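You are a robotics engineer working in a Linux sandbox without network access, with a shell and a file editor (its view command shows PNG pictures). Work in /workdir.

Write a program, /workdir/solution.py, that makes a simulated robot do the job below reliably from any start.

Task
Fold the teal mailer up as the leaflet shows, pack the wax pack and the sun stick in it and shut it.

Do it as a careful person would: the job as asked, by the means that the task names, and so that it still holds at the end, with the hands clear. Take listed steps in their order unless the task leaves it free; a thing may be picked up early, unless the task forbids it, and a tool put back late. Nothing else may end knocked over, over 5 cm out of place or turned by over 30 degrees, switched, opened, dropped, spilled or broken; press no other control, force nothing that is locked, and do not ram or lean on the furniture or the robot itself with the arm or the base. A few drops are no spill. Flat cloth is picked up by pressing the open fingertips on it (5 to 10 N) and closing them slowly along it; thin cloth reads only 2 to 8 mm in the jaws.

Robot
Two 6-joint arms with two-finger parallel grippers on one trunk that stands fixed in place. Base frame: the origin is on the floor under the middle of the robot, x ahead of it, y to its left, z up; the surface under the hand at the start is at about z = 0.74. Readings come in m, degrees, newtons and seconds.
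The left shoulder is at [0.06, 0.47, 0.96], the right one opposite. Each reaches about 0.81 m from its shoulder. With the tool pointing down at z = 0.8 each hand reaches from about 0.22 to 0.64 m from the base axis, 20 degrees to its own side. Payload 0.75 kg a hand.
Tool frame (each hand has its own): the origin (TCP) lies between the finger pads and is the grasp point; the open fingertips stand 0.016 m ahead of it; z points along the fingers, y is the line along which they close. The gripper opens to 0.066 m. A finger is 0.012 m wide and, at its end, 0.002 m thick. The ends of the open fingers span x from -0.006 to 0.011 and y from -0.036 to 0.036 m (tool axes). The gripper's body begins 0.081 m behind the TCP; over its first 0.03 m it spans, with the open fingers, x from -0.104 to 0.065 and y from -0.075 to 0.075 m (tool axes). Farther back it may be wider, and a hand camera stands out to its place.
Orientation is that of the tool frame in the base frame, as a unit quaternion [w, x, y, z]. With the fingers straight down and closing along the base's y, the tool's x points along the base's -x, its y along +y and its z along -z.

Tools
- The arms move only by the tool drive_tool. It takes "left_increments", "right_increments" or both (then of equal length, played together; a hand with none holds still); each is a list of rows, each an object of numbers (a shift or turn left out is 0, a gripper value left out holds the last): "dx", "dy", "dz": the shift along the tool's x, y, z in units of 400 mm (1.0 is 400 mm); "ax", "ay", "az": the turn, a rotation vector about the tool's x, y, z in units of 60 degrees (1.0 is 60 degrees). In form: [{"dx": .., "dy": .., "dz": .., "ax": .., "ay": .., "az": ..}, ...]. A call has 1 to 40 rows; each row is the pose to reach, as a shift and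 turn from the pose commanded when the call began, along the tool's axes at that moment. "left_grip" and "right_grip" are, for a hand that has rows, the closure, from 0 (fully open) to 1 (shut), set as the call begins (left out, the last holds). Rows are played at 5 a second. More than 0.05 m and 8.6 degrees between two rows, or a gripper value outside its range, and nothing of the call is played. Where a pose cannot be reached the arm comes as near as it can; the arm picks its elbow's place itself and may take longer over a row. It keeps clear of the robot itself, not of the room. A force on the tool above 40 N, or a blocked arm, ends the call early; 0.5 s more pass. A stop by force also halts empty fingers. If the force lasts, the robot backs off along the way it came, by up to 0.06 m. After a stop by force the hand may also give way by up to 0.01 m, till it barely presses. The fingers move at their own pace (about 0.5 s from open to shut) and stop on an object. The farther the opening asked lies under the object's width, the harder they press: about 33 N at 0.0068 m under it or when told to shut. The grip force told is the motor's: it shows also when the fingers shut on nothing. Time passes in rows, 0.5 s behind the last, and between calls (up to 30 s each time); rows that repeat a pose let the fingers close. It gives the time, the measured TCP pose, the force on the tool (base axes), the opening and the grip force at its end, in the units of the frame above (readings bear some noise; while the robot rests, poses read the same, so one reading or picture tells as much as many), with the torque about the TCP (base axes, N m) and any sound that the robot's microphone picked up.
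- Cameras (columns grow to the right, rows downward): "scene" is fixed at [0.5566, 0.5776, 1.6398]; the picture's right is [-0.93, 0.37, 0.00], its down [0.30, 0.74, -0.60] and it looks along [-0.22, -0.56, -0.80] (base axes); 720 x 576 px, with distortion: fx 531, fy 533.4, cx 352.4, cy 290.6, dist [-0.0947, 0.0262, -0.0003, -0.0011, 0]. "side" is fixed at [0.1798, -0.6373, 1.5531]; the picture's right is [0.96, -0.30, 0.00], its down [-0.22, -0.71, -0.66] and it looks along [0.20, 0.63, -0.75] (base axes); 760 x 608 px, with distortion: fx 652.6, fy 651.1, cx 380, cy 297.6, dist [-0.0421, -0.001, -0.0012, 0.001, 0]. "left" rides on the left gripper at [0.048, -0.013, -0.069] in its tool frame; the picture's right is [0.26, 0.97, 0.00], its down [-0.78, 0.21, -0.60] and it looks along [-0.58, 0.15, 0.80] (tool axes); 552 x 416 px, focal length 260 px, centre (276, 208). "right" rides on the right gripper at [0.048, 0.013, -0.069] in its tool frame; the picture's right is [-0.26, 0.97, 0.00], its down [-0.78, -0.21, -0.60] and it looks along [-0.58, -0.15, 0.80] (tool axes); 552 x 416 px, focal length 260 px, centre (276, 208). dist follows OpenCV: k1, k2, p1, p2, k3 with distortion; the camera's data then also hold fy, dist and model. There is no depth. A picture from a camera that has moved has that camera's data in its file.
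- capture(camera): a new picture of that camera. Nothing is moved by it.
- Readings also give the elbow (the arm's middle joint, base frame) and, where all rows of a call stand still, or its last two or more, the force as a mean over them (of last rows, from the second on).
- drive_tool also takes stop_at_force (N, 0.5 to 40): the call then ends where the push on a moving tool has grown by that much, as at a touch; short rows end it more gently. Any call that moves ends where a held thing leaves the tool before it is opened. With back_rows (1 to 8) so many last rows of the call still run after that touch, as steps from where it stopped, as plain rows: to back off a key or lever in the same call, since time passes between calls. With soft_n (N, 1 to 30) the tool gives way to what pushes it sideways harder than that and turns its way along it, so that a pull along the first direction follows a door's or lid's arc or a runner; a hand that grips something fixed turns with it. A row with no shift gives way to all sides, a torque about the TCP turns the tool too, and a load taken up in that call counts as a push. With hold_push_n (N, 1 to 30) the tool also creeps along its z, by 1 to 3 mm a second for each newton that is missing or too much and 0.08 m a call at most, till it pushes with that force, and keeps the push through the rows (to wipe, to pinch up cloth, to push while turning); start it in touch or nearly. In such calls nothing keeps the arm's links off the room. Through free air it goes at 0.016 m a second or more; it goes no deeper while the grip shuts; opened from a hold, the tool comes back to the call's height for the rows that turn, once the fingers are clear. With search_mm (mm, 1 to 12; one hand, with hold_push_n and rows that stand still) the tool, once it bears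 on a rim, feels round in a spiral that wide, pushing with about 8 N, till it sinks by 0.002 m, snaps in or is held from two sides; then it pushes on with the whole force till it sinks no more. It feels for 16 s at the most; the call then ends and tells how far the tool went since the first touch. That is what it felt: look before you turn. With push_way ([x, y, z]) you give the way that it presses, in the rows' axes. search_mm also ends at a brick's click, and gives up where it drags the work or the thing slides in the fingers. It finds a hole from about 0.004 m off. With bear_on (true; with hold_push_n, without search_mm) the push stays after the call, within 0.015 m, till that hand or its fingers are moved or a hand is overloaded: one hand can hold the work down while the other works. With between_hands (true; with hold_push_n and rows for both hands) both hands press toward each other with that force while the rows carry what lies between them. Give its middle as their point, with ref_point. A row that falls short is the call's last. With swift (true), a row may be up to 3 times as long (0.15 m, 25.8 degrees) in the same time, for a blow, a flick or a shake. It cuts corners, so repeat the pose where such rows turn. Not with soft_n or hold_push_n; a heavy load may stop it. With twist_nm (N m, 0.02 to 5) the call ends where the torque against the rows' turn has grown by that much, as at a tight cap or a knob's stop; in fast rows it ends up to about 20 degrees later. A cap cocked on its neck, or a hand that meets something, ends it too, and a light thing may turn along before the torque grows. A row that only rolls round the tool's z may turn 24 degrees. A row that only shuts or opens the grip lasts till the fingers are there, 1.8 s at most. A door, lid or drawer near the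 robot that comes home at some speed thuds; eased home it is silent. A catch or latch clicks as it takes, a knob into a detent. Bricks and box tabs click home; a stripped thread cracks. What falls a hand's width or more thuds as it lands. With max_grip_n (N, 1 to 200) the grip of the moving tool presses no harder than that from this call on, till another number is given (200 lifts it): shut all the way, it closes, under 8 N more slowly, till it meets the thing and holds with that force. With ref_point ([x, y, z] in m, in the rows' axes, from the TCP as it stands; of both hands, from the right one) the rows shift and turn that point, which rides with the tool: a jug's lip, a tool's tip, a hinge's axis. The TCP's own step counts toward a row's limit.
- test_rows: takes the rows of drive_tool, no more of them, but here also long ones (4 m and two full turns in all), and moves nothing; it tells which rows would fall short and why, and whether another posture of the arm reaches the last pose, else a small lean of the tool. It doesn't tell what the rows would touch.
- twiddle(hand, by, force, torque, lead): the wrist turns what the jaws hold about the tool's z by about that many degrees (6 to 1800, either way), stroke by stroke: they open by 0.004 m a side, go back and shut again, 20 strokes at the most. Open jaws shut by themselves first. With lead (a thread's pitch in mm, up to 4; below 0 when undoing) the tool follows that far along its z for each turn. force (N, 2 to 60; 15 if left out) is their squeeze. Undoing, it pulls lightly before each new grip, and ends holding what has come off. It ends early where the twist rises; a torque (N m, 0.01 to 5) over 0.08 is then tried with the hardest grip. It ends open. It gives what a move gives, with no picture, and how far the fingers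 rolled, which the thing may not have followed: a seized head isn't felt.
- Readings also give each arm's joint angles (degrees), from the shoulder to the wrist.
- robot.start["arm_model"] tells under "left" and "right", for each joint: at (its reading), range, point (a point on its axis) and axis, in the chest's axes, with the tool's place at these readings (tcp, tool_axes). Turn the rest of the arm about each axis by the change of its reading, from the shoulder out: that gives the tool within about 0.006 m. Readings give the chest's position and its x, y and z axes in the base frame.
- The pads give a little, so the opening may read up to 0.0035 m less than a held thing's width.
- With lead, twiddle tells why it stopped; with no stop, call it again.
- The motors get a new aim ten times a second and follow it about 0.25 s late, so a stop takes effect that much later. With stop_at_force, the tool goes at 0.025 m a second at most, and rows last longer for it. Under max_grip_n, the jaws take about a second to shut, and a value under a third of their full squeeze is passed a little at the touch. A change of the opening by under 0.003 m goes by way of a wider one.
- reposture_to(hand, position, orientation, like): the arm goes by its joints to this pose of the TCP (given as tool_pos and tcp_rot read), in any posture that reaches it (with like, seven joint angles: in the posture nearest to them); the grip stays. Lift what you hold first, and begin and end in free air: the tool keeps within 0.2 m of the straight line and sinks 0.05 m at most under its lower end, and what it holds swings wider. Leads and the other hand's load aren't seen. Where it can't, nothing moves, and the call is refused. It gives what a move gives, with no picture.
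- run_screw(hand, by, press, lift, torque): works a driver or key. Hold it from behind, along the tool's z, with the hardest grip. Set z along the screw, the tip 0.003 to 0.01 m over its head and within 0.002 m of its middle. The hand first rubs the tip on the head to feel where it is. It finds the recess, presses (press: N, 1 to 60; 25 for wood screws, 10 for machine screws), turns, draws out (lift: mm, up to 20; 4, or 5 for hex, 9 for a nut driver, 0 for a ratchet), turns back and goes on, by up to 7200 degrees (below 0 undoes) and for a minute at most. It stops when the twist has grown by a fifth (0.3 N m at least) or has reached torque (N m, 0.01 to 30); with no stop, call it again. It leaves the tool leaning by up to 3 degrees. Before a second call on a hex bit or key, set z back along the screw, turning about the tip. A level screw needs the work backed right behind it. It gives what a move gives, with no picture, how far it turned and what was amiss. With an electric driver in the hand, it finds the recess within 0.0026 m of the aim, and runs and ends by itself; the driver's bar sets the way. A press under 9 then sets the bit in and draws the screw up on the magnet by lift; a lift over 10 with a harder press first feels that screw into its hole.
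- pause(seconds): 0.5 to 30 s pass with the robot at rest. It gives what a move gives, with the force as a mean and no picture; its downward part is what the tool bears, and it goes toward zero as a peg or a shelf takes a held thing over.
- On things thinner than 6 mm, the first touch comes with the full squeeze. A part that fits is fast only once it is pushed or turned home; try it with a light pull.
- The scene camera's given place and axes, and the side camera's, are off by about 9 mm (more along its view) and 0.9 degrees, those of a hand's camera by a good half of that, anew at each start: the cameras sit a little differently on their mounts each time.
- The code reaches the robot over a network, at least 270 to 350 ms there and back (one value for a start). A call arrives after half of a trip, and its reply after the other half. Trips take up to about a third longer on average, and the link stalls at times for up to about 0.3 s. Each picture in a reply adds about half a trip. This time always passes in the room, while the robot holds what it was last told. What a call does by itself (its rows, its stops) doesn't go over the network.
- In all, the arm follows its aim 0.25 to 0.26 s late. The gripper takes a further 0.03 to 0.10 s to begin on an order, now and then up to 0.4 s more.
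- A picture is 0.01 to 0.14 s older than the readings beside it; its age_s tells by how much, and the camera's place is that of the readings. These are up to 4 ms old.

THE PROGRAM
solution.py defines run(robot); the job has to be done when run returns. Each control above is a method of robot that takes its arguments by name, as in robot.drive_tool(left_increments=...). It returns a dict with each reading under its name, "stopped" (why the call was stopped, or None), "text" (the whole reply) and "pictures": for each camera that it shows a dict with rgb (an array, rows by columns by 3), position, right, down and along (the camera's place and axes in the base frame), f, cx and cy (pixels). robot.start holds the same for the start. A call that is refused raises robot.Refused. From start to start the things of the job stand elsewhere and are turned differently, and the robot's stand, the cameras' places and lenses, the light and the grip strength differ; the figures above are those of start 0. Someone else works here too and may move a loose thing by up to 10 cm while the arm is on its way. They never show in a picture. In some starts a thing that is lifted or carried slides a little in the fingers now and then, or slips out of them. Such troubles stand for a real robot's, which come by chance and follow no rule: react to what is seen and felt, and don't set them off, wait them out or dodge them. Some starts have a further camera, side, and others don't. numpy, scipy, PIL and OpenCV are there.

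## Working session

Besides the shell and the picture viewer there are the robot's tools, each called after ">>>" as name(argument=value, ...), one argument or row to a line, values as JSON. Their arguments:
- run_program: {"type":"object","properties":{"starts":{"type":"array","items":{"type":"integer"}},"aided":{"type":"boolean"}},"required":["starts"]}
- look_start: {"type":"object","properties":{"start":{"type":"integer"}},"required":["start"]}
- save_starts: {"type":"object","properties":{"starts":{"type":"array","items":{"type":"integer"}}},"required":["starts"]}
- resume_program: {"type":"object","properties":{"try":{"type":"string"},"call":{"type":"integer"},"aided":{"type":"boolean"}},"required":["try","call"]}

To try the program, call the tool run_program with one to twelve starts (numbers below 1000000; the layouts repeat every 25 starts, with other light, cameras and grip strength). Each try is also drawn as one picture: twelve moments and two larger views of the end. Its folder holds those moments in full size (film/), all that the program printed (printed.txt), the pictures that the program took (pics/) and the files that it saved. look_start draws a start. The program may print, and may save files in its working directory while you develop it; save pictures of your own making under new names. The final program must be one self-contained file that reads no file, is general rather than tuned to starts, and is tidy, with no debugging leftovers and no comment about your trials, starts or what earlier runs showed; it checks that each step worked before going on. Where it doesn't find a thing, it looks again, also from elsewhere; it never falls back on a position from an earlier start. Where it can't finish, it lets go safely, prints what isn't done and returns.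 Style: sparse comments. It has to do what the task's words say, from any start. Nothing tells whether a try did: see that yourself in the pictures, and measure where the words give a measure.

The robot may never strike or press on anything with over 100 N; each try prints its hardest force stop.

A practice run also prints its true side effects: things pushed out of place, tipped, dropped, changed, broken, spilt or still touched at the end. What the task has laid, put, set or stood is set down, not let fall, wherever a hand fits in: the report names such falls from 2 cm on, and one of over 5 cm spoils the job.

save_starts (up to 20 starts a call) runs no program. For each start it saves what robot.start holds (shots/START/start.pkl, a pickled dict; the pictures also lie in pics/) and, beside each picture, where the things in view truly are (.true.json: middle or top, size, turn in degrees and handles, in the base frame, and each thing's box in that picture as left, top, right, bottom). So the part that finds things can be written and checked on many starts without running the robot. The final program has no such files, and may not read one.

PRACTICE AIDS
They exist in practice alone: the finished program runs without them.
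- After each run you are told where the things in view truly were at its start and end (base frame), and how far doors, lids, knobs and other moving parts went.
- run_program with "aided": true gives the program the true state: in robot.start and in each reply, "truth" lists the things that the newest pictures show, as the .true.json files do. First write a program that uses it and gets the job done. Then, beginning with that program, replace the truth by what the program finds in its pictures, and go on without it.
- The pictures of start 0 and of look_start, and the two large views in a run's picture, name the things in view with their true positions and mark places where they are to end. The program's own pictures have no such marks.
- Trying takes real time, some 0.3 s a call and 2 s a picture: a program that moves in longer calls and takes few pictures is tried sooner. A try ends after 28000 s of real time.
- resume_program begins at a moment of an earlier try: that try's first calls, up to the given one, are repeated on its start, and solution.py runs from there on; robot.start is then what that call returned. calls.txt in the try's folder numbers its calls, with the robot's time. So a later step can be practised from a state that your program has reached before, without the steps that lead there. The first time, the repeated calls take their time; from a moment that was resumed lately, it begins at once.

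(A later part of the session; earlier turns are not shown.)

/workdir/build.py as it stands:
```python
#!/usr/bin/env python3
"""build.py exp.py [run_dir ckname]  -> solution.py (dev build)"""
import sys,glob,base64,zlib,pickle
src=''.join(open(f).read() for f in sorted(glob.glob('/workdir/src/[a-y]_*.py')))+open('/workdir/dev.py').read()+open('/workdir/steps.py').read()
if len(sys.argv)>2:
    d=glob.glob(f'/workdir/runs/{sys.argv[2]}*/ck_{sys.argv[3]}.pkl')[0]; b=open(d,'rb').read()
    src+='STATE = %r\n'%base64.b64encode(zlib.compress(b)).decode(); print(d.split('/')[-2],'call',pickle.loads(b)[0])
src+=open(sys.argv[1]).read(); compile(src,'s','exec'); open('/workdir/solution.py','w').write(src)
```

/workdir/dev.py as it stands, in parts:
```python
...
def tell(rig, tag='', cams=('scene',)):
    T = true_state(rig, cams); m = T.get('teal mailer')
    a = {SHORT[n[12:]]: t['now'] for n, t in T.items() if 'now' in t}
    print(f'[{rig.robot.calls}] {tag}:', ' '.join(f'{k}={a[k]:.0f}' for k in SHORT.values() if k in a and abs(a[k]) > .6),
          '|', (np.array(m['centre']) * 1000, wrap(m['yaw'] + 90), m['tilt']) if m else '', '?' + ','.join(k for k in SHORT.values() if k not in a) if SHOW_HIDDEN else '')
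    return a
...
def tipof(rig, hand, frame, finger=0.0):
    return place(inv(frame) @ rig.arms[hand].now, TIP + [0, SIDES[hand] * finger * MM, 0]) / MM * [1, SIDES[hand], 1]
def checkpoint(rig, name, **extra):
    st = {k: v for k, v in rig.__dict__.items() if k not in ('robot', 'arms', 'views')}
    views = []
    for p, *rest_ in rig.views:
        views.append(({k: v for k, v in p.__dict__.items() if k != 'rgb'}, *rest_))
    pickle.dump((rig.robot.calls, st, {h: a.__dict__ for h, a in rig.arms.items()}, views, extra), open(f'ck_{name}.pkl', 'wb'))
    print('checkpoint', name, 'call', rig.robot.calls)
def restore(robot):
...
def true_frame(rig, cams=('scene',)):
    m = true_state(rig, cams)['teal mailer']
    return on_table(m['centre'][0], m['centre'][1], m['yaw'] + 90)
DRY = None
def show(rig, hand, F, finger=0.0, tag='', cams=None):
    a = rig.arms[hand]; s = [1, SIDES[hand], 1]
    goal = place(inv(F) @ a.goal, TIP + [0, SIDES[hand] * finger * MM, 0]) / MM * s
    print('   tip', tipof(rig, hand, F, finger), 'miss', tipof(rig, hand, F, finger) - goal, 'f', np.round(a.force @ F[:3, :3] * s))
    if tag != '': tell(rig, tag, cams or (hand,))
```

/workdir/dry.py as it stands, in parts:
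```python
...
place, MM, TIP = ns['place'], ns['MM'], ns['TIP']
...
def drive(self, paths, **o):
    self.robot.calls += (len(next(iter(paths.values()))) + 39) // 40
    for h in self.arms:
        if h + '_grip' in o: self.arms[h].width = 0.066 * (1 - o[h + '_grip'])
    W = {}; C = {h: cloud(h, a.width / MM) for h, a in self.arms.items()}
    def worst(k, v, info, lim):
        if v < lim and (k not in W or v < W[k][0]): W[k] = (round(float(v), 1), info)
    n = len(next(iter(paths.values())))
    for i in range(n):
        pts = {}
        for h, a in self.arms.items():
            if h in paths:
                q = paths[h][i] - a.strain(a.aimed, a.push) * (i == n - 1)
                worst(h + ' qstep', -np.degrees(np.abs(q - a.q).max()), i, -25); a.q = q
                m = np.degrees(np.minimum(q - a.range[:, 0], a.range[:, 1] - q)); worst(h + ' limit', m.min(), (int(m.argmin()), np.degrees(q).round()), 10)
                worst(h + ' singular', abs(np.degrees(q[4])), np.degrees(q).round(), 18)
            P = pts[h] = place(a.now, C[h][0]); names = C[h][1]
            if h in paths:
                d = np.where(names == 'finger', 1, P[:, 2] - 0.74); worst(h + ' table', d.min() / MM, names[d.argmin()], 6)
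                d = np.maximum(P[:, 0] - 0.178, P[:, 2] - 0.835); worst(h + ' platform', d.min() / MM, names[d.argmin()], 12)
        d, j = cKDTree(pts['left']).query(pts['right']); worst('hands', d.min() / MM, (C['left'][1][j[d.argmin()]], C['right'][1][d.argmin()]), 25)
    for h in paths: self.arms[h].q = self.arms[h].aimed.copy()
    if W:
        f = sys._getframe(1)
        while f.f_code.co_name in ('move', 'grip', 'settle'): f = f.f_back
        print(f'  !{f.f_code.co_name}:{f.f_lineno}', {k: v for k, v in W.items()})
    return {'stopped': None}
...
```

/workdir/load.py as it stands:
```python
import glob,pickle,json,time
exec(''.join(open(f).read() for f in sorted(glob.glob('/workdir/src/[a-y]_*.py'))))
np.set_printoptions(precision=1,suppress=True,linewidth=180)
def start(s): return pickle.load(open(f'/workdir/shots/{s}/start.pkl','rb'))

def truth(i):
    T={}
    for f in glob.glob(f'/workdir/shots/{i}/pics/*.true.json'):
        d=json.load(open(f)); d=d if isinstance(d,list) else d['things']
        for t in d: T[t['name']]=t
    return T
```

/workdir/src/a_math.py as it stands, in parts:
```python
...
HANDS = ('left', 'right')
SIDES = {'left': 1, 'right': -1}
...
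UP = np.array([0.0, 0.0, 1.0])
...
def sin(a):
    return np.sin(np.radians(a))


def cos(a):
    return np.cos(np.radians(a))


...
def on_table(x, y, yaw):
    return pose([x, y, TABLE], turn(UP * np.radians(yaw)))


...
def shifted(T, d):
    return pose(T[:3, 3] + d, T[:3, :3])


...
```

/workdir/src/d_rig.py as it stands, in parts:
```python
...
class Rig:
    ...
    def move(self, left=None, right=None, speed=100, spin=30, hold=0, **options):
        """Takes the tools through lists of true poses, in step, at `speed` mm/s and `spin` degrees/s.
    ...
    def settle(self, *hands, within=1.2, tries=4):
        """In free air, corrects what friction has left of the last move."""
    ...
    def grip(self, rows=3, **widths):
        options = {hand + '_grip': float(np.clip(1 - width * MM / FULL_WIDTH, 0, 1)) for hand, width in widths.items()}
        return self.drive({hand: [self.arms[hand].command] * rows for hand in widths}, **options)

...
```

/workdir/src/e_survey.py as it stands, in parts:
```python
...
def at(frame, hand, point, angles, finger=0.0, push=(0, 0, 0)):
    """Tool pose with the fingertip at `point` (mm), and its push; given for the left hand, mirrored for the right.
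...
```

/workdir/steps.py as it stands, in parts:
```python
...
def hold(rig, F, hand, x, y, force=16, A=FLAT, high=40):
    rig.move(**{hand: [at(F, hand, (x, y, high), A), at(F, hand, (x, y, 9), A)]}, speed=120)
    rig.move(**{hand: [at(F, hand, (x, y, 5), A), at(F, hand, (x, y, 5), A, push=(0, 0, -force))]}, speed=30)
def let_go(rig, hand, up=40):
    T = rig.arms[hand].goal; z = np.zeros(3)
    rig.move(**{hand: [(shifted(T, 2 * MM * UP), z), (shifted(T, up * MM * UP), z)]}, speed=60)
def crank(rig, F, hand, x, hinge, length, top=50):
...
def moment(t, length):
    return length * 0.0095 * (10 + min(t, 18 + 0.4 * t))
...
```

```bash
cd /workdir && cat src/c_sight.py && ls start0 start0/pics runs && cat runs/017_start6/printed.txt | tail -30
```

```text
class Picture:
    def __init__(self, camera, data):
        self.camera = camera
        self.rgb = cv2.GaussianBlur(data['rgb'].astype(np.float32), (0, 0), 0.7)
        self.focal = np.array([data['f'], data.get('fy', data['f'])])
        self.centre = np.array([data['cx'], data['cy']])
        self.dist = data.get('dist')
        u, _, v = np.linalg.svd(np.column_stack([data['right'], data['down'], data['along']]))
        self.told = pose(data['position'], u @ v)
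        self.pose = self.told
        self.joints = None

    def project(self, P, C=None):
        C = self.pose if C is None else C
        q = (P - C[:3, 3]) @ C[:3, :3]
        xy = np.clip(q[..., :2] / np.maximum(q[..., 2:], 1e-4), -1.5, 1.5)
        if self.dist is not None:
            k1, k2, p1, p2, k3 = self.dist
            x, y = xy[..., 0], xy[..., 1]
            r2 = x * x + y * y
            k = 1 + r2 * (k1 + r2 * (k2 + r2 * k3))
            xy = np.stack([x * k + 2 * p1 * x * y + p2 * (r2 + 2 * x * x),
                           y * k + 2 * p2 * x * y + p1 * (r2 + 2 * y * y)], -1)
        return xy * self.focal + self.centre

    def sample(self, uv):
        uv = uv.astype(np.float32)
        return cv2.remap(self.rgb, uv[..., 0], uv[..., 1], cv2.INTER_LINEAR, borderValue=0)

    def top_view(self, x, y, z=TABLE, frame=np.eye(4)):
        X, Y = np.meshgrid(x, y)
        return self.sample(self.project(place(frame, np.stack([X, Y, np.full_like(X, z)], -1))))

    def normals(self, P, along, outward, C=None):
        """Pixels of points on edges, and the unit normals there that point outward."""
        uv = self.project(P, C)
        t = self.project(P + MM * along, C) - uv
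        n = np.c_[t[:, 1], -t[:, 0]] / (np.linalg.norm(t, axis=1, keepdims=True) + 1e-9)
        return uv, n * np.sign(np.sum(n * (self.project(P + MM * outward, C) - uv), 1))[:, None]

    def edges(self, uv, n, reach, level, inside, outside):
        """Along each normal, the nearest place where `level` falls from an inside to an outside colour."""
        k = 6
        s = np.arange(-reach - 4, reach + 4.1, 0.5)
        rgb = self.sample(uv[:, None] + n[:, None] * s[None, :, None])
        d = level(rgb)
        high, low = d[:, :-2 * k], d[:, 2 * k:]
        e = d[:, k:-k] - (high + low) / 2
        good = inside(rgb[:, :-2 * k]) & outside(rgb[:, 2 * k:])
        good &= d[:, k - 2:-k - 2] - d[:, k + 2:-k + 2] > 0.35 * (high - low)
        at = s[k:-k - 1] + 0.5 * e[:, :-1] / np.maximum(e[:, :-1] - e[:, 1:], 1e-6)
        cost = np.where(good[:, :-1] & (e[:, :-1] > 0) & (e[:, 1:] <= 0), np.abs(at), 1e3)
        i, j = np.arange(len(uv)), cost.argmin(1)
        return uv + n * at[i, j, None], cost[i, j] <= reach


def greenness(rgb):
    return rgb[..., 1] - rgb[..., 0]


def is_teal(rgb):
    r, g, b = np.moveaxis(rgb, -1, 0)
    return (g - r > 0.13 * (g + r) + 1) & (b < 1.25 * g)


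def is_warm(rgb):
    r, g, b = np.moveaxis(rgb, -1, 0)
    return (r - g > 0.03 * (g + r)) & (r > 55) & (r > 1.15 * b)


def soft(residual, scale):
    return np.sign(residual) * scale * np.sqrt(np.log1p((residual / scale) ** 2))


def find_blank(pictures, near=None):
    """Rough pose of the flat blank, by matching its shape in top views of the table."""
    cell = 4 * MM
    x, y = np.arange(-0.15, 0.95, cell), np.arange(-0.65, 0.65, cell)
    votes = np.zeros((len(y), len(x)), np.float32)
    for picture in pictures:
        view = picture.top_view(x, y)
        votes += is_teal(view).astype(np.float32) - is_warm(view)
    grid = np.arange(-70, 71) * cell
    shape = flat_mask(grid, grid).astype(np.float32)
    shape = 1.6 * shape - 0.6 * cv2.dilate(shape, np.ones((13, 13)))
    best = (-np.inf, None)
    for yaw in np.arange(-180, 180, 3.0) if near is None else near + np.arange(-15, 16, 1.5):
        turned = cv2.warpAffine(shape, cv2.getRotationMatrix2D((70, 70), -yaw, 1), shape.shape)
        _, score, _, (col, row) = cv2.minMaxLoc(cv2.matchTemplate(votes, turned, cv2.TM_CCORR))
        if score > best[0]:
            best = (score, on_table(x[col + 70], y[row + 70], yaw))
    return best[1], best[0] / np.sum(shape > 0)


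def view_of_blank(picture, blank, reaches=(24, 14, 8, 4, 3)):
    """The camera's pose in the flat blank's frame, its weight matrix and the number of edge points."""
    P, N = RIM_POINT[RIM_CUT], RIM_NORMAL[RIM_CUT]
    start, v = inv(blank) @ picture.pose, np.zeros(6)
    P = P + np.outer(np.sum(N * (start[:3, 3] - P), 1) < 0, UP) * 0.7 * MM
    for reach in reaches:
        uv, n = picture.normals(P, np.cross(UP, N), N, start @ nudge(v))
        seen, ok = picture.edges(uv, n, reach, greenness, is_teal, is_warm)

        def misfit(v):
            r = np.sum((picture.project(P[ok], start @ nudge(v)) - seen[ok]) * n[ok], 1)
            return np.r_[0.5 * soft(r, max(0.7, reach / 5)), v[:3] / 0.02, v[3:] / 0.08]
        fit = least_squares(misfit, v, x_scale=0.01, max_nfev=12)
        v = fit.x
    spread = inv(fit.jac.T @ fit.jac) + np.diag([0.3 * MM] * 3 + [0.001] * 3) ** 2
    return start @ nudge(v), np.linalg.cholesky(inv(spread)).T, int(np.sum(np.abs(fit.fun[:-6]) < 0.45))


def finger_edges(width):
    """Points, directions and outward sides of the fingertips' silhouette, in the tool frame."""
    a, b = np.array([8.84, 0.16, 17.0]) * MM, np.array([-1.37, 0.0, 17.0]) * MM
    back, inner = np.array([0.18, 0.48, -1]), np.array([-0.35, 0.09, -1])
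    rows = [(a + t * back, back, [1, 0.5, 0.5]) for t in np.linspace(0.003, 0.028, 12)]
    rows += [(b + t * inner, inner, [-1, -0.5, 0.3]) for t in np.linspace(0.003, 0.04, 12)]
    rows += [(a + t * (b - a), unit(b - a), [0, -0.5, 1]) for t in np.linspace(0.25, 0.75, 6)]
    P, along, outward = (np.array(column, float) for column in zip(*rows))
    return [np.vstack([A, A * [1, -1, 1]]) for A in (P + [0, width / 2, 0], along, outward)]


def camera_on_hand(picture, mount, width):
    """The hand camera's true pose in the tool frame, from the open fingertips that it sees."""
    P, along, outward = finger_edges(width)
    v = np.zeros(6)
    for reach in (45, 35, 25, 15, 10, 6, 4, 3):
        uv, n = picture.normals(P, along, outward, mount @ nudge(v))
        seen, ok = picture.edges(uv, n, reach, lambda c: -c[..., 1],
                                 lambda c: c[..., 1] < 55, lambda c: c[..., 1] > 65)

        def misfit(v):
            r = np.sum((picture.project(P[ok], mount @ nudge(v)) - seen[ok]) * n[ok], 1)
            return np.r_[0.7 * soft(r, max(1, reach / 4)), v[:3] / [0.003, 0.003, 0.007], v[3:] / 0.005]
        fit = least_squares(misfit, v, x_scale=0.01, max_nfev=12)
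        v = fit.x
    return v if np.sum(np.abs(fit.fun[:-6]) < 0.5) >= 0.75 * len(P) else None


runs:
003_start20
004_start18
004_start6
005_start18
006_start18
007_start6
008_start6
009_start6
010_start6
011_start6
012_start6
013_start6
014_start6
015_start6
016_start6
017_start6

start0:
pics

start0/pics:
000_left.json
000_left.png
000_right.json
000_right.png
000_scene.json
000_scene.png
000_side.json
000_side.png
   tip [104.4  99.8   0.8] miss [15.4 17.8 -0.2] f [-6. 12.  7.]
[73] under: lbe=16 | (array([372.,   7., 741.]), -8.0, 0) 
   tip [89.2 85.5 11.2] miss [ 2.8  4.5 -9.4] f [ 14.   0. -10.]
[75] 30: B=11 lbe=32 | (array([372.,   7., 741.]), -8.0, 0) 
   tip [76.4 88.2 29.7] miss [ 4.6  7.2 -7. ] f [13.  1. -9.]
[77] 60: B=40 lbe=31 | (array([371.,   7., 741.]), -8.0, 0) 
   tip [53.3 89.1 42.7] miss [ 9.6  8.1 -0.3] f [11.  5. -4.]
[79] 100: B=77 lbe=28 | (array([371.,   7., 741.]), -8.0, 0) 
[82] back: B=34 Lid=-1 lbe=15 | (array([371.,   7., 741.]), -8.0, 0) 
checkpoint a call 82
   tip [102.6  89.   26.8] miss [12.5 14.   0.5] f [-7.  9.  5.]
[90] in: B=30 Lid=-1 lbe=18 rt=1 | (array([371.,   6., 742.]), -8.0, 0) 
   tip [86.1 80.7 48.1] miss [21.8 22.7  1.2] f [13.  4. -1.]
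[93] 75: B=51 Lid=-1 lbe=30 lw=-4 rt=1 | (array([370.,   6., 741.]), -8.0, 0) 
   tip [62.3 80.8 59.8] miss [30.9 22.8 13.7] f [13.  7.  5.]
[96] 115: B=75 Lid=-3 lbe=26 lw=-15 rt=1 | (array([369.,   6., 741.]), -7.0, 0) 
   tip [54.6 81.2 61.1] miss [43.2 23.2 29.8] f [12.  8. 16.]
[99] 145: B=82 Lid=-4 lbe=28 lw=-20 rt=1 | (array([369.,   6., 741.]), -7.0, 0) 
stopped: stopped in row 6 (left hand): the force on the tool passed its limit at 41 N (the readings are from after the stop); the commanded pose is now the measured one
   tip [63.6 83.9 58.5] miss [0. 0. 0.] f [ 1.  0. -1.]
[102] 172: B=59 Lid=-2 lbe=20 lw=-9 rfe=1 ro=1 rt=1 | (array([360.,   7., 744.]), -4.0, 2) 
[106] back: B=30 lbe=15 lw=-7 rfe=1 | (array([314., -28., 742.]), 4.0, 0) 
checkpoint b call 106
```

View /workdir/start0/pics/000_side.png

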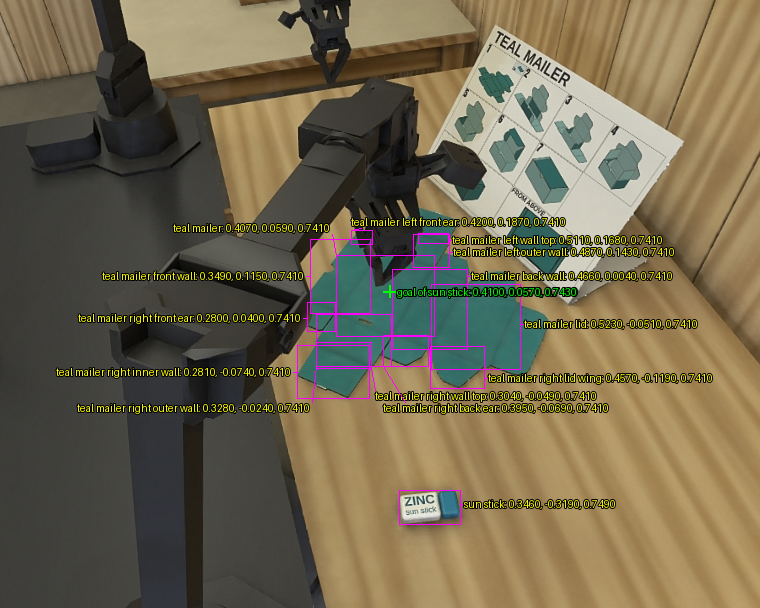

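```bash
cd /workdir && python3 -c "
from load import start
import numpy as np
s=start(6); m=s['arm_model']['left']; print(m['range']); print(s['arm_model']['right']['range'])
" 
cat >> steps.py <<'EOF'
def lid_arc(F, hand, t, y, A, out=32, n=2, inward=0, extra=0, finger=33):
    r = 63 + out
    M = moment(t, 160)
    lam = np.clip(out / r * M / 1.37 - 10, 0, max(0, 180 - t + np.degrees(np.arcsin(min(1, 63 * sin(t) / 95)))))
    f = M / r + extra
    u = t + lam
    return at(F, hand, (49 + 63 * cos(t) + out * cos(u) + n * sin(u), y, 1.3 + 63 * sin(t) + out * sin(u) - n * cos(u)), A, finger, (-f * sin(u), -inward, f * cos(u)))
def lid_hand(t):
    return (np.interp(t, (100, 150), (-90, -78)), np.interp(t, (0, 40, 130, 165), (58, 68, 68, 45)), np.interp(t, (10, 90), (-90, 0)))
def raise_back(rig, F, hand):
    A = (-90, 58, -90)
    rig.move(**{hand: [at(F, hand, (162, 146, 20), A, 33), at(F, hand, (162, 134, 3), A, 33)]}); rig.settle(hand)
    rig.move(**{hand: [at(F, hand, (162, 120, 2), A, 33), at(F, hand, (158, 78, 2), A, 33, (0, -3, 0))]}, speed=30); show(rig, hand, F, 33, 'under')
    for ts in ((5, 15, 30), (45, 60), (75, 90, 105)):
        rig.move(**{hand: [lid_arc(F, hand, t, 76, lid_hand(t), 46, inward=2) for t in ts]}, speed=50); show(rig, hand, F, 33, ts[-1])
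    rig.move(**{hand: [lid_arc(F, hand, t, 78, lid_hand(t), 46) for t in (85, 65, 45, 30)]}, speed=80); tell(rig, 'back', (hand, 'scene'))
def crease_back(rig, F, hand):
    rig.move(**{hand: lid_arc(F, hand, 30, 58, lid_hand(30))}, speed=60); show(rig, hand, F, 33, 'in')
    for ts in ((45, 60, 75), (90, 105, 120), (135, 150)):
        rig.move(**{hand: [lid_arc(F, hand, t, 60, lid_hand(t)) for t in ts]}, speed=50); show(rig, hand, F, 33, ts[-1], (hand, 'side'))
    rig.move(**{hand: [lid_arc(F, hand, t, 60, lid_hand(t), extra=e) for t, e in ((160, 0), (172, 2), (172, 4))]}, speed=40, hold=3); show(rig, hand, F, 33, 172, (hand, 'side'))
    rig.move(**{hand: [lid_arc(F, hand, t, 60, lid_hand(t)) for t in (160, 145, 130, 115, 100, 85, 70)] + [lid_arc(F, hand, 70, 150, lid_hand(70))]}, speed=100); tell(rig, 'back', (hand, 'side', 'scene'))
EOF
cat > x11.py <<'EOF'
def run(robot):
    rig, _ = restore(robot)
    F = true_frame(rig, ('scene',))
    rig.grip(left=66, right=0)
    hold(rig, F, 'right', 168, 40, 18, (-105, 40, 0))
    crank(rig, F, 'left', 168, 72, 54)
    let_go(rig, 'right', 60); hold(rig, F, 'right', -20, 55, 22, (-105, 45, 0), 70)
    F = true_frame(rig, ('left', 'scene'))
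    raise_back(rig, F, 'left')
    checkpoint(rig, 'a')
    let_go(rig, 'right', 30)
    F = true_frame(rig, ('left', 'scene'))
    hold(rig, F, 'right', 0, 143, 22, (-105, 40, 0), high=30)
    crease_back(rig, F, 'left')
    checkpoint(rig, 'b')
EOF
./build.py x11.py 014 drag && ./dry.py 0.372 0.007 -8
```

```text
[[-175.0, 175.0], [-104.0, 70.0], [0.0, 0.0], [2.0, 178.0], [-175.0, 175.0], [-105.0, 126.0], [-175.0, 175.0]]
[[-175.0, 175.0], [-104.0, 70.0], [0.0, 0.0], [2.0, 178.0], [-175.0, 175.0], [-105.0, 126.0], [-175.0, 175.0]]
014_start6 call 46
  !hold:691 {'right limit': (8.3, (1, array([ 30.,  62.,  55.,  44.,  52., -93.])))}
  !hold:692 {'right limit': (6.0, (1, array([ 30.,  64.,  57.,  42.,  52., -93.]))), 'right table': (-3.1, np.str_('cam'))}
  !crank:701 {'left limit': (5.4, (1, array([ 23.,  65.,  48.,  52.,  66., -10.])))}
  !crank:702 {'left limit': (3.4, (1, array([27., 67., 46., 52., 66., -8.])))}
edge [168.  125.    1.3]
  !crank:705 {'left limit': (5.9, (1, array([26., 64., 47., 52., 66., -8.])))}
  !crank:706 {'left limit': (8.5, (1, array([25., 61., 45., 50., 68., -3.])))}
  !let_go:695 {'right limit': (7.4, (1, array([ 30.,  63.,  56.,  43.,  53., -93.])))}
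  !hold:692 {'right table': (-4.8, np.str_('cam'))}
  !raise_back:740 {'left limit': (4.5, (1, array([ 19.,  65.,  54.,  68.,  68., -24.])))}
  !raise_back:741 {'left limit': (1.7, (1, array([ 25.,  68.,  48.,  68.,  64., -18.])))}
   tip [158.  78.   2.] miss [0. 0. 0.] f [-9.  1.  2.]
  !raise_back:743 {'left limit': (3.6, (1, array([ 25.,  66.,  50.,  70.,  65., -19.])))}
   tip [140.7  76.   60. ] miss [0. 0. 0.] f [-9.  1.  2.]
   tip [94.8 76.  99.6] miss [0. 0. 0.] f [-9.  1.  2.]
   tip [ 6.1 76.  99.7] miss [0. 0. 0.] f [-9.  1.  2.]
   tip [130.9  58.   49.5] miss [0. 0. 0.] f [-9.  1.  2.]
   tip [69.2 60.  94. ] miss [0. 0. 0.] f [-9.  1.  2.]
   tip [-5.1 60.  78.6] miss [0. 0. 0.] f [-9.  1.  2.]
   tip [-37.1  60.   38.7] miss [0. 0. 0.] f [-9.  1.  2.]
   tip [-45.4  60.    9.1] miss [0. 0. 0.] f [-9.  1.  2.]
```

>>> resume_program(
  try="runs/014_start6",
  call=46,
  aided=true,
)

```text
start 6: the program ran to its end; ended at 173 s after 58 calls; force stops 1, the hardest at 53 N; side effects: guest mailer right roll is still touched; picture: runs/018_start6/film.png
truly, at the start (base frame, m): teal mailer middle [0.37, 0.003, 0.741], turned -113.0 degrees; wax pack middle [0.418, 0.376, 0.75], turned -17.0 degrees; teal mailer inside top [0.373, 0.001, 0.743], turned -113.0 degrees; sun stick middle [0.482, -0.311, 0.749], turned -20.0 degrees; teal mailer right outer wall middle [0.325, -0.103, 0.741], turned to -0.0 degrees (shut 90.0, open 0.0); teal mailer right wall top middle [0.312, -0.135, 0.741], turned to -0.0 degrees (shut 90.0, open 0.0); teal mailer right back ear middle [0.403, -0.121, 0.741], turned to 0.0 degrees (shut 90.0, open 0.0); teal mailer right inner wall middle [0.298, -0.167, 0.741], turned to -0.0 degrees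 (shut 90.0, open 0.0); teal mailer right front ear middle [0.258, -0.06, 0.741], turned to -0.0 degrees (shut 90.0, open 0.0); teal mailer back wall middle [0.444, -0.029, 0.741], turned to -0.0 degrees (shut 90.0, open 0.0); teal mailer right lid wing middle [0.479, -0.147, 0.741], turned to 0.0 degrees (shut 90.0, open 0.0); teal mailer front wall middle [0.296, 0.034, 0.741], turned to 0.0 degrees (shut 90.0, open 0.0); teal mailer left front ear middle [0.336, 0.127, 0.741], turned to -0.0 degrees (shut 90.0, open 0.0); teal mailer lid middle [0.517, -0.059, 0.741], turned to -0.0 degrees (shut 90.0, open 0.0); teal mailer left outer wall middle [0.414, 0.109, 0.741], turned to -0.0 degrees (shut 90.0, open 0.0); teal mailer left wall top middle [0.428, 0.141, 0.741], turned to -0.0 degrees (shut 90.0, open 0.0)
truly, at the end (base frame, m): teal mailer middle [0.35, 0.009, 0.742], turned -84.0 degrees; wax pack middle [0.418, 0.376, 0.75], turned -17.0 degrees; teal mailer inside top [0.354, 0.009, 0.743], turned -84.0 degrees; sun stick middle [0.482, -0.311, 0.749], turned -20.0 degrees; teal mailer right wall top middle [0.367, -0.14, 0.742], turned to 0.4 degrees (shut 90.0, open 0.0); teal mailer right inner wall middle [0.37, -0.174, 0.742], turned to 0.0 degrees (shut 90.0, open 0.0); teal mailer right outer wall middle [0.363, -0.106, 0.741], turned to -0.0 degrees (shut 90.0, open 0.0); teal mailer left lid wing middle [0.401, 0.109, 0.851], turned to 8.2 degrees (shut 90.0, open 0.0); teal mailer right back ear middle [0.417, -0.086, 0.771], turned to -6.4 degrees (shut 90.0, open 0.0); teal mailer left back ear middle [0.395, 0.115, 0.771], turned to -6.4 degrees (shut 90.0, open 0.0); teal mailer right front ear middle [0.283, -0.101, 0.742], turned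 to 0.2 degrees (shut 90.0, open 0.0); teal mailer right lid wing middle [0.432, -0.077, 0.849], turned to -18.6 degrees (shut 90.0, open 0.0); teal mailer left wall top middle [0.334, 0.158, 0.742], turned to -0.1 degrees (shut 90.0, open 0.0); teal mailer left inner wall middle [0.331, 0.191, 0.742], turned to -0.1 degrees (shut 90.0, open 0.0); teal mailer left outer wall middle [0.338, 0.123, 0.742], turned to 0.5 degrees (shut 90.0, open 0.0); teal mailer lid middle [0.415, 0.016, 0.851], turned to 1.4 degrees (shut 90.0, open 0.0)
truly, parts that move: teal mailer right outer wall turns from 90 (shut) to 0 (open) degrees: -0 at the start, -0.1 to 0.1 on the way, -0 at the end; teal mailer right wall top turns from 90 (shut) to 0 (open) degrees: -0 at the start, -0 to 1.2 on the way, 0.4 at the end; teal mailer right back ear turns from 90 (shut) to 0 (open) degrees: 0 at the start, -19.9 to 0.2 on the way, -6.4 at the end; teal mailer right inner wall turns from 90 (shut) to 0 (open) degrees: -0 at the start, -0 to -0 on the way, 0 at the end; teal mailer right front ear turns from 90 (shut) to 0 (open) degrees: -0 at the start, -0 to 0.2 on the way, 0.2 at the end; teal mailer back wall turns from 90 (shut) to 0 (open) degrees: -0 at the start, -0 to 90.6 on the way, 81.3 at the end; teal mailer right lid wing turns from 90 (shut) to 0 (open) degrees: 0 at the start, -42 to 0.2 on the way, -18.6 at the end; teal mailer front wall turns from 90 (shut) to 0 (open) degrees: 0 at the start, 0 to 0.2 on the way, 0.2 at the end
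edge [169.1 123.7   1.1]
[58] cranked: lw=22 | (array([372.,   7., 742.]), -8.0, 0) 
[60] released: lw=5 | (array([372.,   7., 742.]), -8.0, 0) 
   tip [157.3  75.2   1.3] miss [-0.7 -2.8 -0.7] f [-13.   9.   7.]
[72] under: B=3 lw=20 | (array([372.,   7., 741.]), -8.0, 0) 
   tip [135.4  71.   47.8] miss [ -5.3  -5.  -12.2] f [13. -5. -9.]
[74] 30: B=28 Lid=5 lw=16 | (array([372.,   7., 741.]), -8.0, 0) 
   tip [91.6 71.8 92.1] miss [-3.2 -4.2 -7.5] f [12. -3. -8.]
[76] 60: B=63 Lid=5 lw=9 | (array([372.,   7., 741.]), -8.0, 0) 
   tip [ 14.2  77.6 105.9] miss [8.1 1.6 6.2] f [10. -1. -2.]
[78] 105: B=91 Lid=9 lw=8 rw=-42 | (array([358.,  12., 741.]), 2.0, 0) 
[81] back: B=41 Lid=1 lw=8 rw=-19 | (array([358.,  12., 741.]), 2.0, 0) 
checkpoint a call 81
   tip [126.9  54.5  44.8] miss [-4.  -3.5 -4.7] f [ 9. -4. -6.]
[88] in: B=40 Lid=1 lw=8 rt=1 rw=-19 | (array([359.,  12., 742.]), 2.0, 0) 
   tip [67.3 57.8 91.8] miss [-1.8 -2.2 -2.2] f [ 8. -5. -6.]
[91] 75: B=78 Lid=1 lw=8 rt=1 rw=-19 | (array([358.,  12., 743.]), 2.0, 1) 
   tip [-1.3 60.2 78.7] miss [3.8 0.1 0. ] f [3. 1. 4.]
[94] 120: Lid=2 lw=8 rt=1 rw=-19 | (array([358.,  12., 741.]), 2.0, 0) 
   tip [-21.   58.8  57.7] miss [16.1 -1.2 19. ] f [-2. 15. 14.]
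[97] 150: Lid=4 Tk=-2 lbe=-11 lw=8 rbe=-11 rt=1 rw=-19 | (array([358.,  12., 741.]), 2.0, 0) 
stopped: stopped in row 4 (left hand): the force on the tool passed its limit at 53 N (the readings are from after the stop); the commanded pose is now the measured one
   tip [-23.3  49.5  54.8] miss [0. 0. 0.] f [ 3. -3.  3.]
[100] 172: Lid=4 Tk=-1 lbe=-18 lo=1 lw=8 rbe=-18 rw=-19 | (array([358.,   5., 741.]), 4.0, 0) 
[104] back: B=81 Lid=1 lbe=-6 lw=8 rbe=-6 rw=-19 | (array([350.,   9., 742.]), 6.0, 0) 
checkpoint b call 104
```

```bash
cd /workdir && ./mm.py 018 9 3 480 left,side
```

```text
(no output)
```

View /workdir/tmp/m.png

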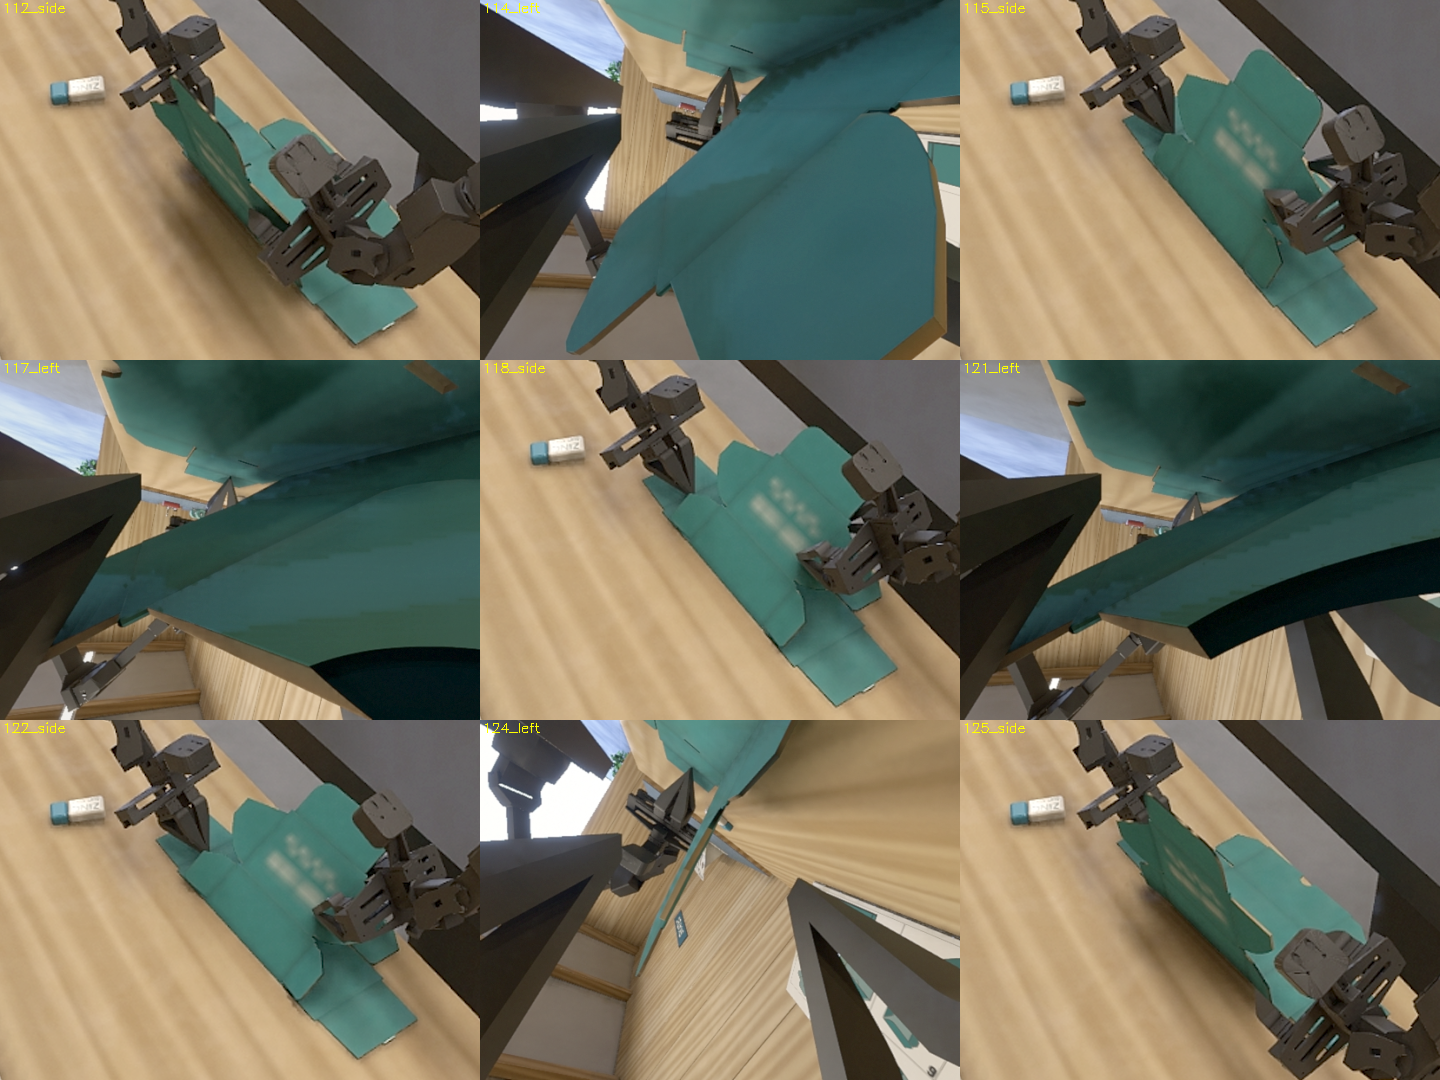

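```bash
cd /workdir && python3 -c "
import json,numpy as np
np.set_printoptions(precision=3,suppress=True)
for n in ('114','117','121'):
    d=json.load(open(f'runs/018_start6/pics/{n}_left.json')); print(n,d['position'],d['along'],d['down'])
"; tail -12 runs/018_start6/calls.txt | cut -c1-200; grep -n "1[01][0-9]\]" runs/018_start6/printed.txt | head -3
```

```text
114 [0.3151, 0.164, 0.8142] [0.2846, -0.9183, 0.2752] [0.1162, 0.318, 0.9409]
117 [0.283, 0.1529, 0.8086] [0.4166, -0.9043, 0.0936] [0.1105, 0.1526, 0.9821]
121 [0.2831, 0.1443, 0.8112] [0.3874, -0.9214, 0.0284] [0.1016, 0.0733, 0.9921]
93 160.1 s capture
94 160.6 s capture
95 162.8 s drive_tool
96 163.2 s capture
97 163.6 s capture
98 165.3 s drive_tool
99 165.7 s capture
100 166.2 s capture
101 171.6 s drive_tool
102 172.0 s capture
103 172.5 s capture
104 172.9 s capture
24:[100] 172: Lid=4 Tk=-1 lbe=-18 lo=1 lw=8 rbe=-18 rw=-19 | (array([358.,   5., 741.]), 4.0, 0) 
25:[104] back: B=81 Lid=1 lbe=-6 lw=8 rbe=-6 rw=-19 | (array([350.,   9., 742.]), 6.0, 0) 
```

```bash
cd /workdir && python3 -c "
import cv2,numpy as np
ims=[]
for n in ('115','118','122'):
    im=cv2.imread(f'runs/018_start6/pics/{n}_side.png'); 
    import json
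    d=json.load(open(f'runs/018_start6/pics/{n}_side.json')); p=np.array([0.33,0.12,0.79])-d['position']; z=p@d['along']
    c=np.array([p@d['right'],p@d['down']])/z*d['f']+[d['cx'],d['cy']]; c=c.astype(int)
    ims.append(cv2.resize(np.uint8(255*(im[c[1]-100:c[1]+100,c[0]-100:c[0]+100]/255.)**0.55),(500,500),interpolation=cv2.INTER_CUBIC))
cv2.imwrite('tmp/m.png',np.hstack(ims))
"
```

```text
(no output)
```

View /workdir/tmp/m.png

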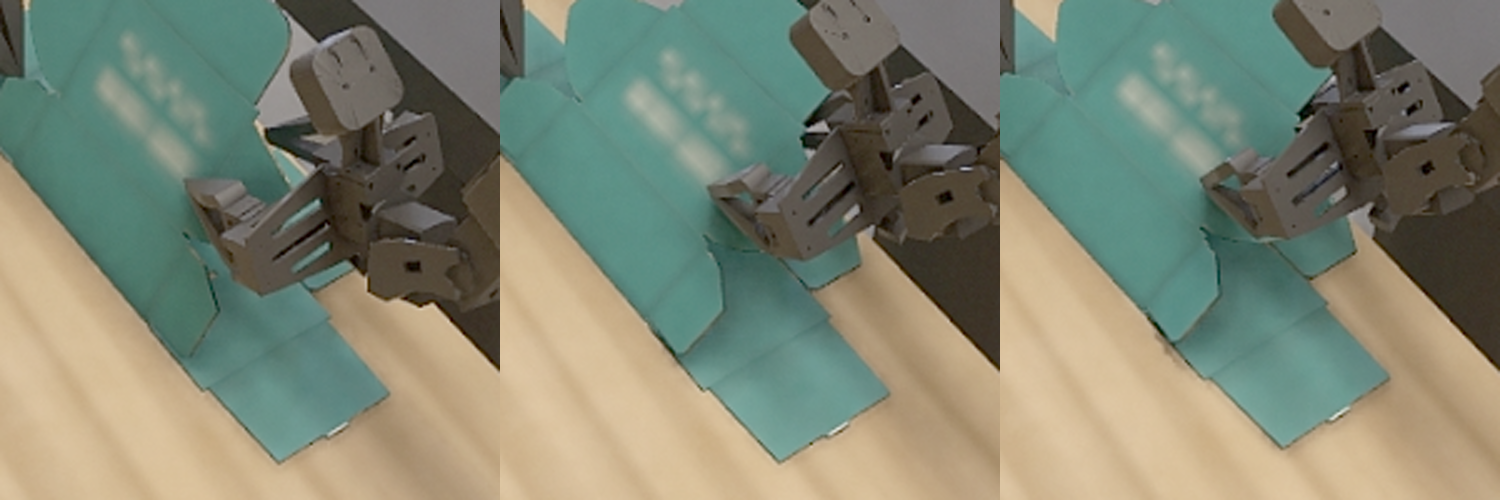

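```bash
cd /workdir && cat > steps.py <<'EOF'
BASE = on_table(0, 0, 0)
FLAT = (-100, 40, 0)
def yaw_of(F):
    return np.degrees(np.arctan2(F[1, 0], F[0, 0]))
def drag(rig, F, x, y, centre=45, spread=72, A=FLAT):
    c0 = place(F, [centre * MM, 0, 0])[:2] / MM; c1 = np.array([x + centre, y])
    rest_ = -yaw_of(F); strokes = max(1, np.ceil(abs(rest_) / 62)); angle = rest_ / strokes
    def spot(hand, t, z, push=0):
        a = angle * (t - (0.5 if centre else 1)); s = SIDES[hand]
        p = c0 + t * (c1 - c0) + s * spread * np.array([-sin(a), cos(a)])
        return at(BASE, hand, (p[0], s * p[1], z), A, push=(0, 0, -push))
    rig.move(*[spot(h, 0, 60) for h in HANDS], speed=150)
    rig.move(*[[spot(h, 0, 10), spot(h, 0, 5), spot(h, 0, 5, 10)] for h in HANDS], speed=60)
    rig.move(*[[spot(h, t, 5, 10) for t in np.linspace(0.2, 1, 5)] for h in HANDS], speed=40, hold=1)
    rig.move(*[[spot(h, 1, 7), spot(h, 1, 60)] for h in HANDS], speed=60)
    if DRY: DRY[0] = on_table(x * MM, y * MM, yaw_of(F) + angle)
def hold(rig, F, hand, x, y, force=16, A=FLAT, high=40):
    rig.move(**{hand: [at(F, hand, (x, y, high), A), at(F, hand, (x, y, 9), A)]}, speed=120)
    rig.move(**{hand: [at(F, hand, (x, y, 5), A), at(F, hand, (x, y, 5), A, push=(0, 0, -force))]}, speed=30)
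def let_go(rig, hand, up=40):
    T = rig.arms[hand].goal; z = np.zeros(3)
    rig.move(**{hand: [(shifted(T, 2 * MM * UP), z), (shifted(T, up * MM * UP), z)]}, speed=60)
def crank(rig, F, hand, x, hinge, length, top=60, A=(-90, 45, -90)):
    f = 33
    edge = hinge + length
    def arc(t, r, push=0):
        return at(F, hand, (x, hinge + r * cos(t), 1.3 + r * sin(t)), A, f, (0, -push * cos(t), -push * sin(t)))
    rig.move(**{hand: [at(F, hand, (x, edge + 15, 40), A, f), at(F, hand, (x, edge + 7, 7), A, f)]}, speed=120); rig.settle(hand)
    rig.move(**{hand: [at(F, hand, (x, edge + 5, 0.5), A, f), at(F, hand, (x, edge + 5, 0.5), A, f, (0, 0, -7)),
                       at(F, hand, (x, edge - 1, 1), A, f, (0, -11, -6)), arc(0, length - 1, 8)]}, speed=15, hold=1)
    print('edge', tipof(rig, hand, F, f))
    rig.move(**{hand: [arc(t, length - 1, 7) for t in np.linspace(10, top, 6)]}, speed=25); tell(rig, 'cranked', (hand,))
    rig.move(**{hand: [arc(top, length + 10), arc(top / 2, length + 30)]}, speed=40); tell(rig, 'released', (hand,))
def moment(t, length):
    return length * 0.0095 * (10 + min(t, 18 + 0.4 * t))
def wall_arc(F, hand, end, t, y, inward=0, extra=0):
    if end > 0:
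        r, A = 63 + 42, (-85, np.interp(t, (0, 40), (58, 68)), np.interp(t, (10, 90), (-90, 0)))
    else:
        r, A = 47, (np.interp(t, (10, 60), (-90, -80)), np.interp(t, (10, 50), (58, 64)), -90)
    f = moment(t, 160) / r + extra; n = 2 if end > 0 else 2 + 3 * sin(t)
    return at(F, hand, (end * (49 + r * cos(t) + n * sin(t)), y, max(2.5, 1.3 + r * sin(t) - n * cos(t))), A, 33, (-end * f * sin(t), -inward, f * cos(t)))
def lift_wall(rig, F, hand, end):
    A = (-90, 58, -90); x, edge, y = (160, 126, 70) if end > 0 else (-90, 125, 64)
    rig.move(**{hand: [at(F, hand, (x, edge + 20, 20), A, 33), at(F, hand, (x, edge + 8, 3), A, 33)]}); rig.settle(hand)
    rig.move(**{hand: [at(F, hand, (x, edge - 6, 2), A, 33), at(F, hand, (x, y + 18, 2.5), A, 33), wall_arc(F, hand, end, 0, y, 3)]}, speed=30); show(rig, hand, F, 33, 'under')
    for ts in ((10, 20, 30), (45, 60, 75)):
        rig.move(**{hand: [wall_arc(F, hand, end, t, y) for t in ts]}, speed=50); show(rig, hand, F, 33, ts[-1])
    rig.move(**{hand: [wall_arc(F, hand, end, t, y, extra=-0.5) for t in (60, 45, 28)]}, speed=80); tell(rig, 'back', (hand, 'scene'))
def crease_wall(rig, F, hand, end):
    y = 67 if end > 0 else 62
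    rig.move(**{hand: wall_arc(F, hand, end, 25, y)}, speed=60); show(rig, hand, F, 33, 'in')
    for ts in ((45, 60, 75), (90, 105, 120), (135, 148)):
        rig.move(**{hand: [wall_arc(F, hand, end, t, y) for t in ts]}, speed=50); show(rig, hand, F, 33, ts[-1], (hand, 'side'))
    rig.move(**{hand: wall_arc(F, hand, end, 155, y, extra=2)}, speed=40, hold=8); show(rig, hand, F, 33, 155, (hand, 'side'))
    rig.move(**{hand: [wall_arc(F, hand, end, t, y) for t in (140, 120, 100, 85, 70, 60)] + [wall_arc(F, hand, end, 60, 150)]}, speed=100); tell(rig, 'back', (hand, 'side', 'scene'))
def wall(rig, end):
    F = true_frame(rig, ('scene',))
    rig.grip(left=66, right=0)
    x, hinge, length = (168, 72, 54) if end > 0 else (-75, 80, 45)
    hold(rig, F, 'right', x, 40, 18, (-100 + 10 * end, 40, 0))
    crank(rig, F, 'left', x, hinge, length)
    let_go(rig, 'right', 30); hold(rig, F, 'right', -20 * end, 55, 22, (-95, 45, 0), 30)
    F = true_frame(rig, ('left', 'scene'))
    lift_wall(rig, F, 'left', end)
    checkpoint(rig, f'l{end}')
    let_go(rig, 'right', 30)
    F = true_frame(rig, ('left', 'scene'))
    hold(rig, F, 'right', 0, 143, 22, high=30)
    crease_wall(rig, F, 'left', end)
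    let_go(rig, 'right', 60)
    checkpoint(rig, f'w{end}')
EOF
cat > x11.py <<'EOF'
def run(robot):
    rig, _ = restore(robot)
    wall(rig, 1)
    rig.grip(left=0)
    drag(rig, true_frame(rig), 400, 0, 0, 130)
    rig.move(left=at(BASE, 'left', (330, 230, 70), (-90, 45, -90)), right=at(BASE, 'right', (340, 150, 70), FLAT))
    checkpoint(rig, 'd')
    wall(rig, -1)
EOF
sed -i "s/q = paths\[h\]\[i\] - a.strain(a.aimed, a.push) \* (i == n - 1)/q = paths[h][i] - a.strain(a.aimed, a.push) * (i == n - 1); q = q if i == n - 1 or not np.any(np.abs(a.push) > 8) else a.aimed/; s/degrees(q).round()), 10)/degrees(q).round()), 4)/" dry.py
./build.py x11.py 014 drag && ./dry.py 0.372 0.007 -8 | grep '!'
```

```text
014_start6 call 46
  !crank:702 {'left limit': (3.4, (1, array([27., 67., 46., 52., 66., -8.])))}
  !lift_wall:719 {'left limit': (2.1, (1, array([ 24.,  68.,  49.,  68.,  65., -19.])))}
  !let_go:695 {'right table': (5.3, np.str_('cam'))}
```

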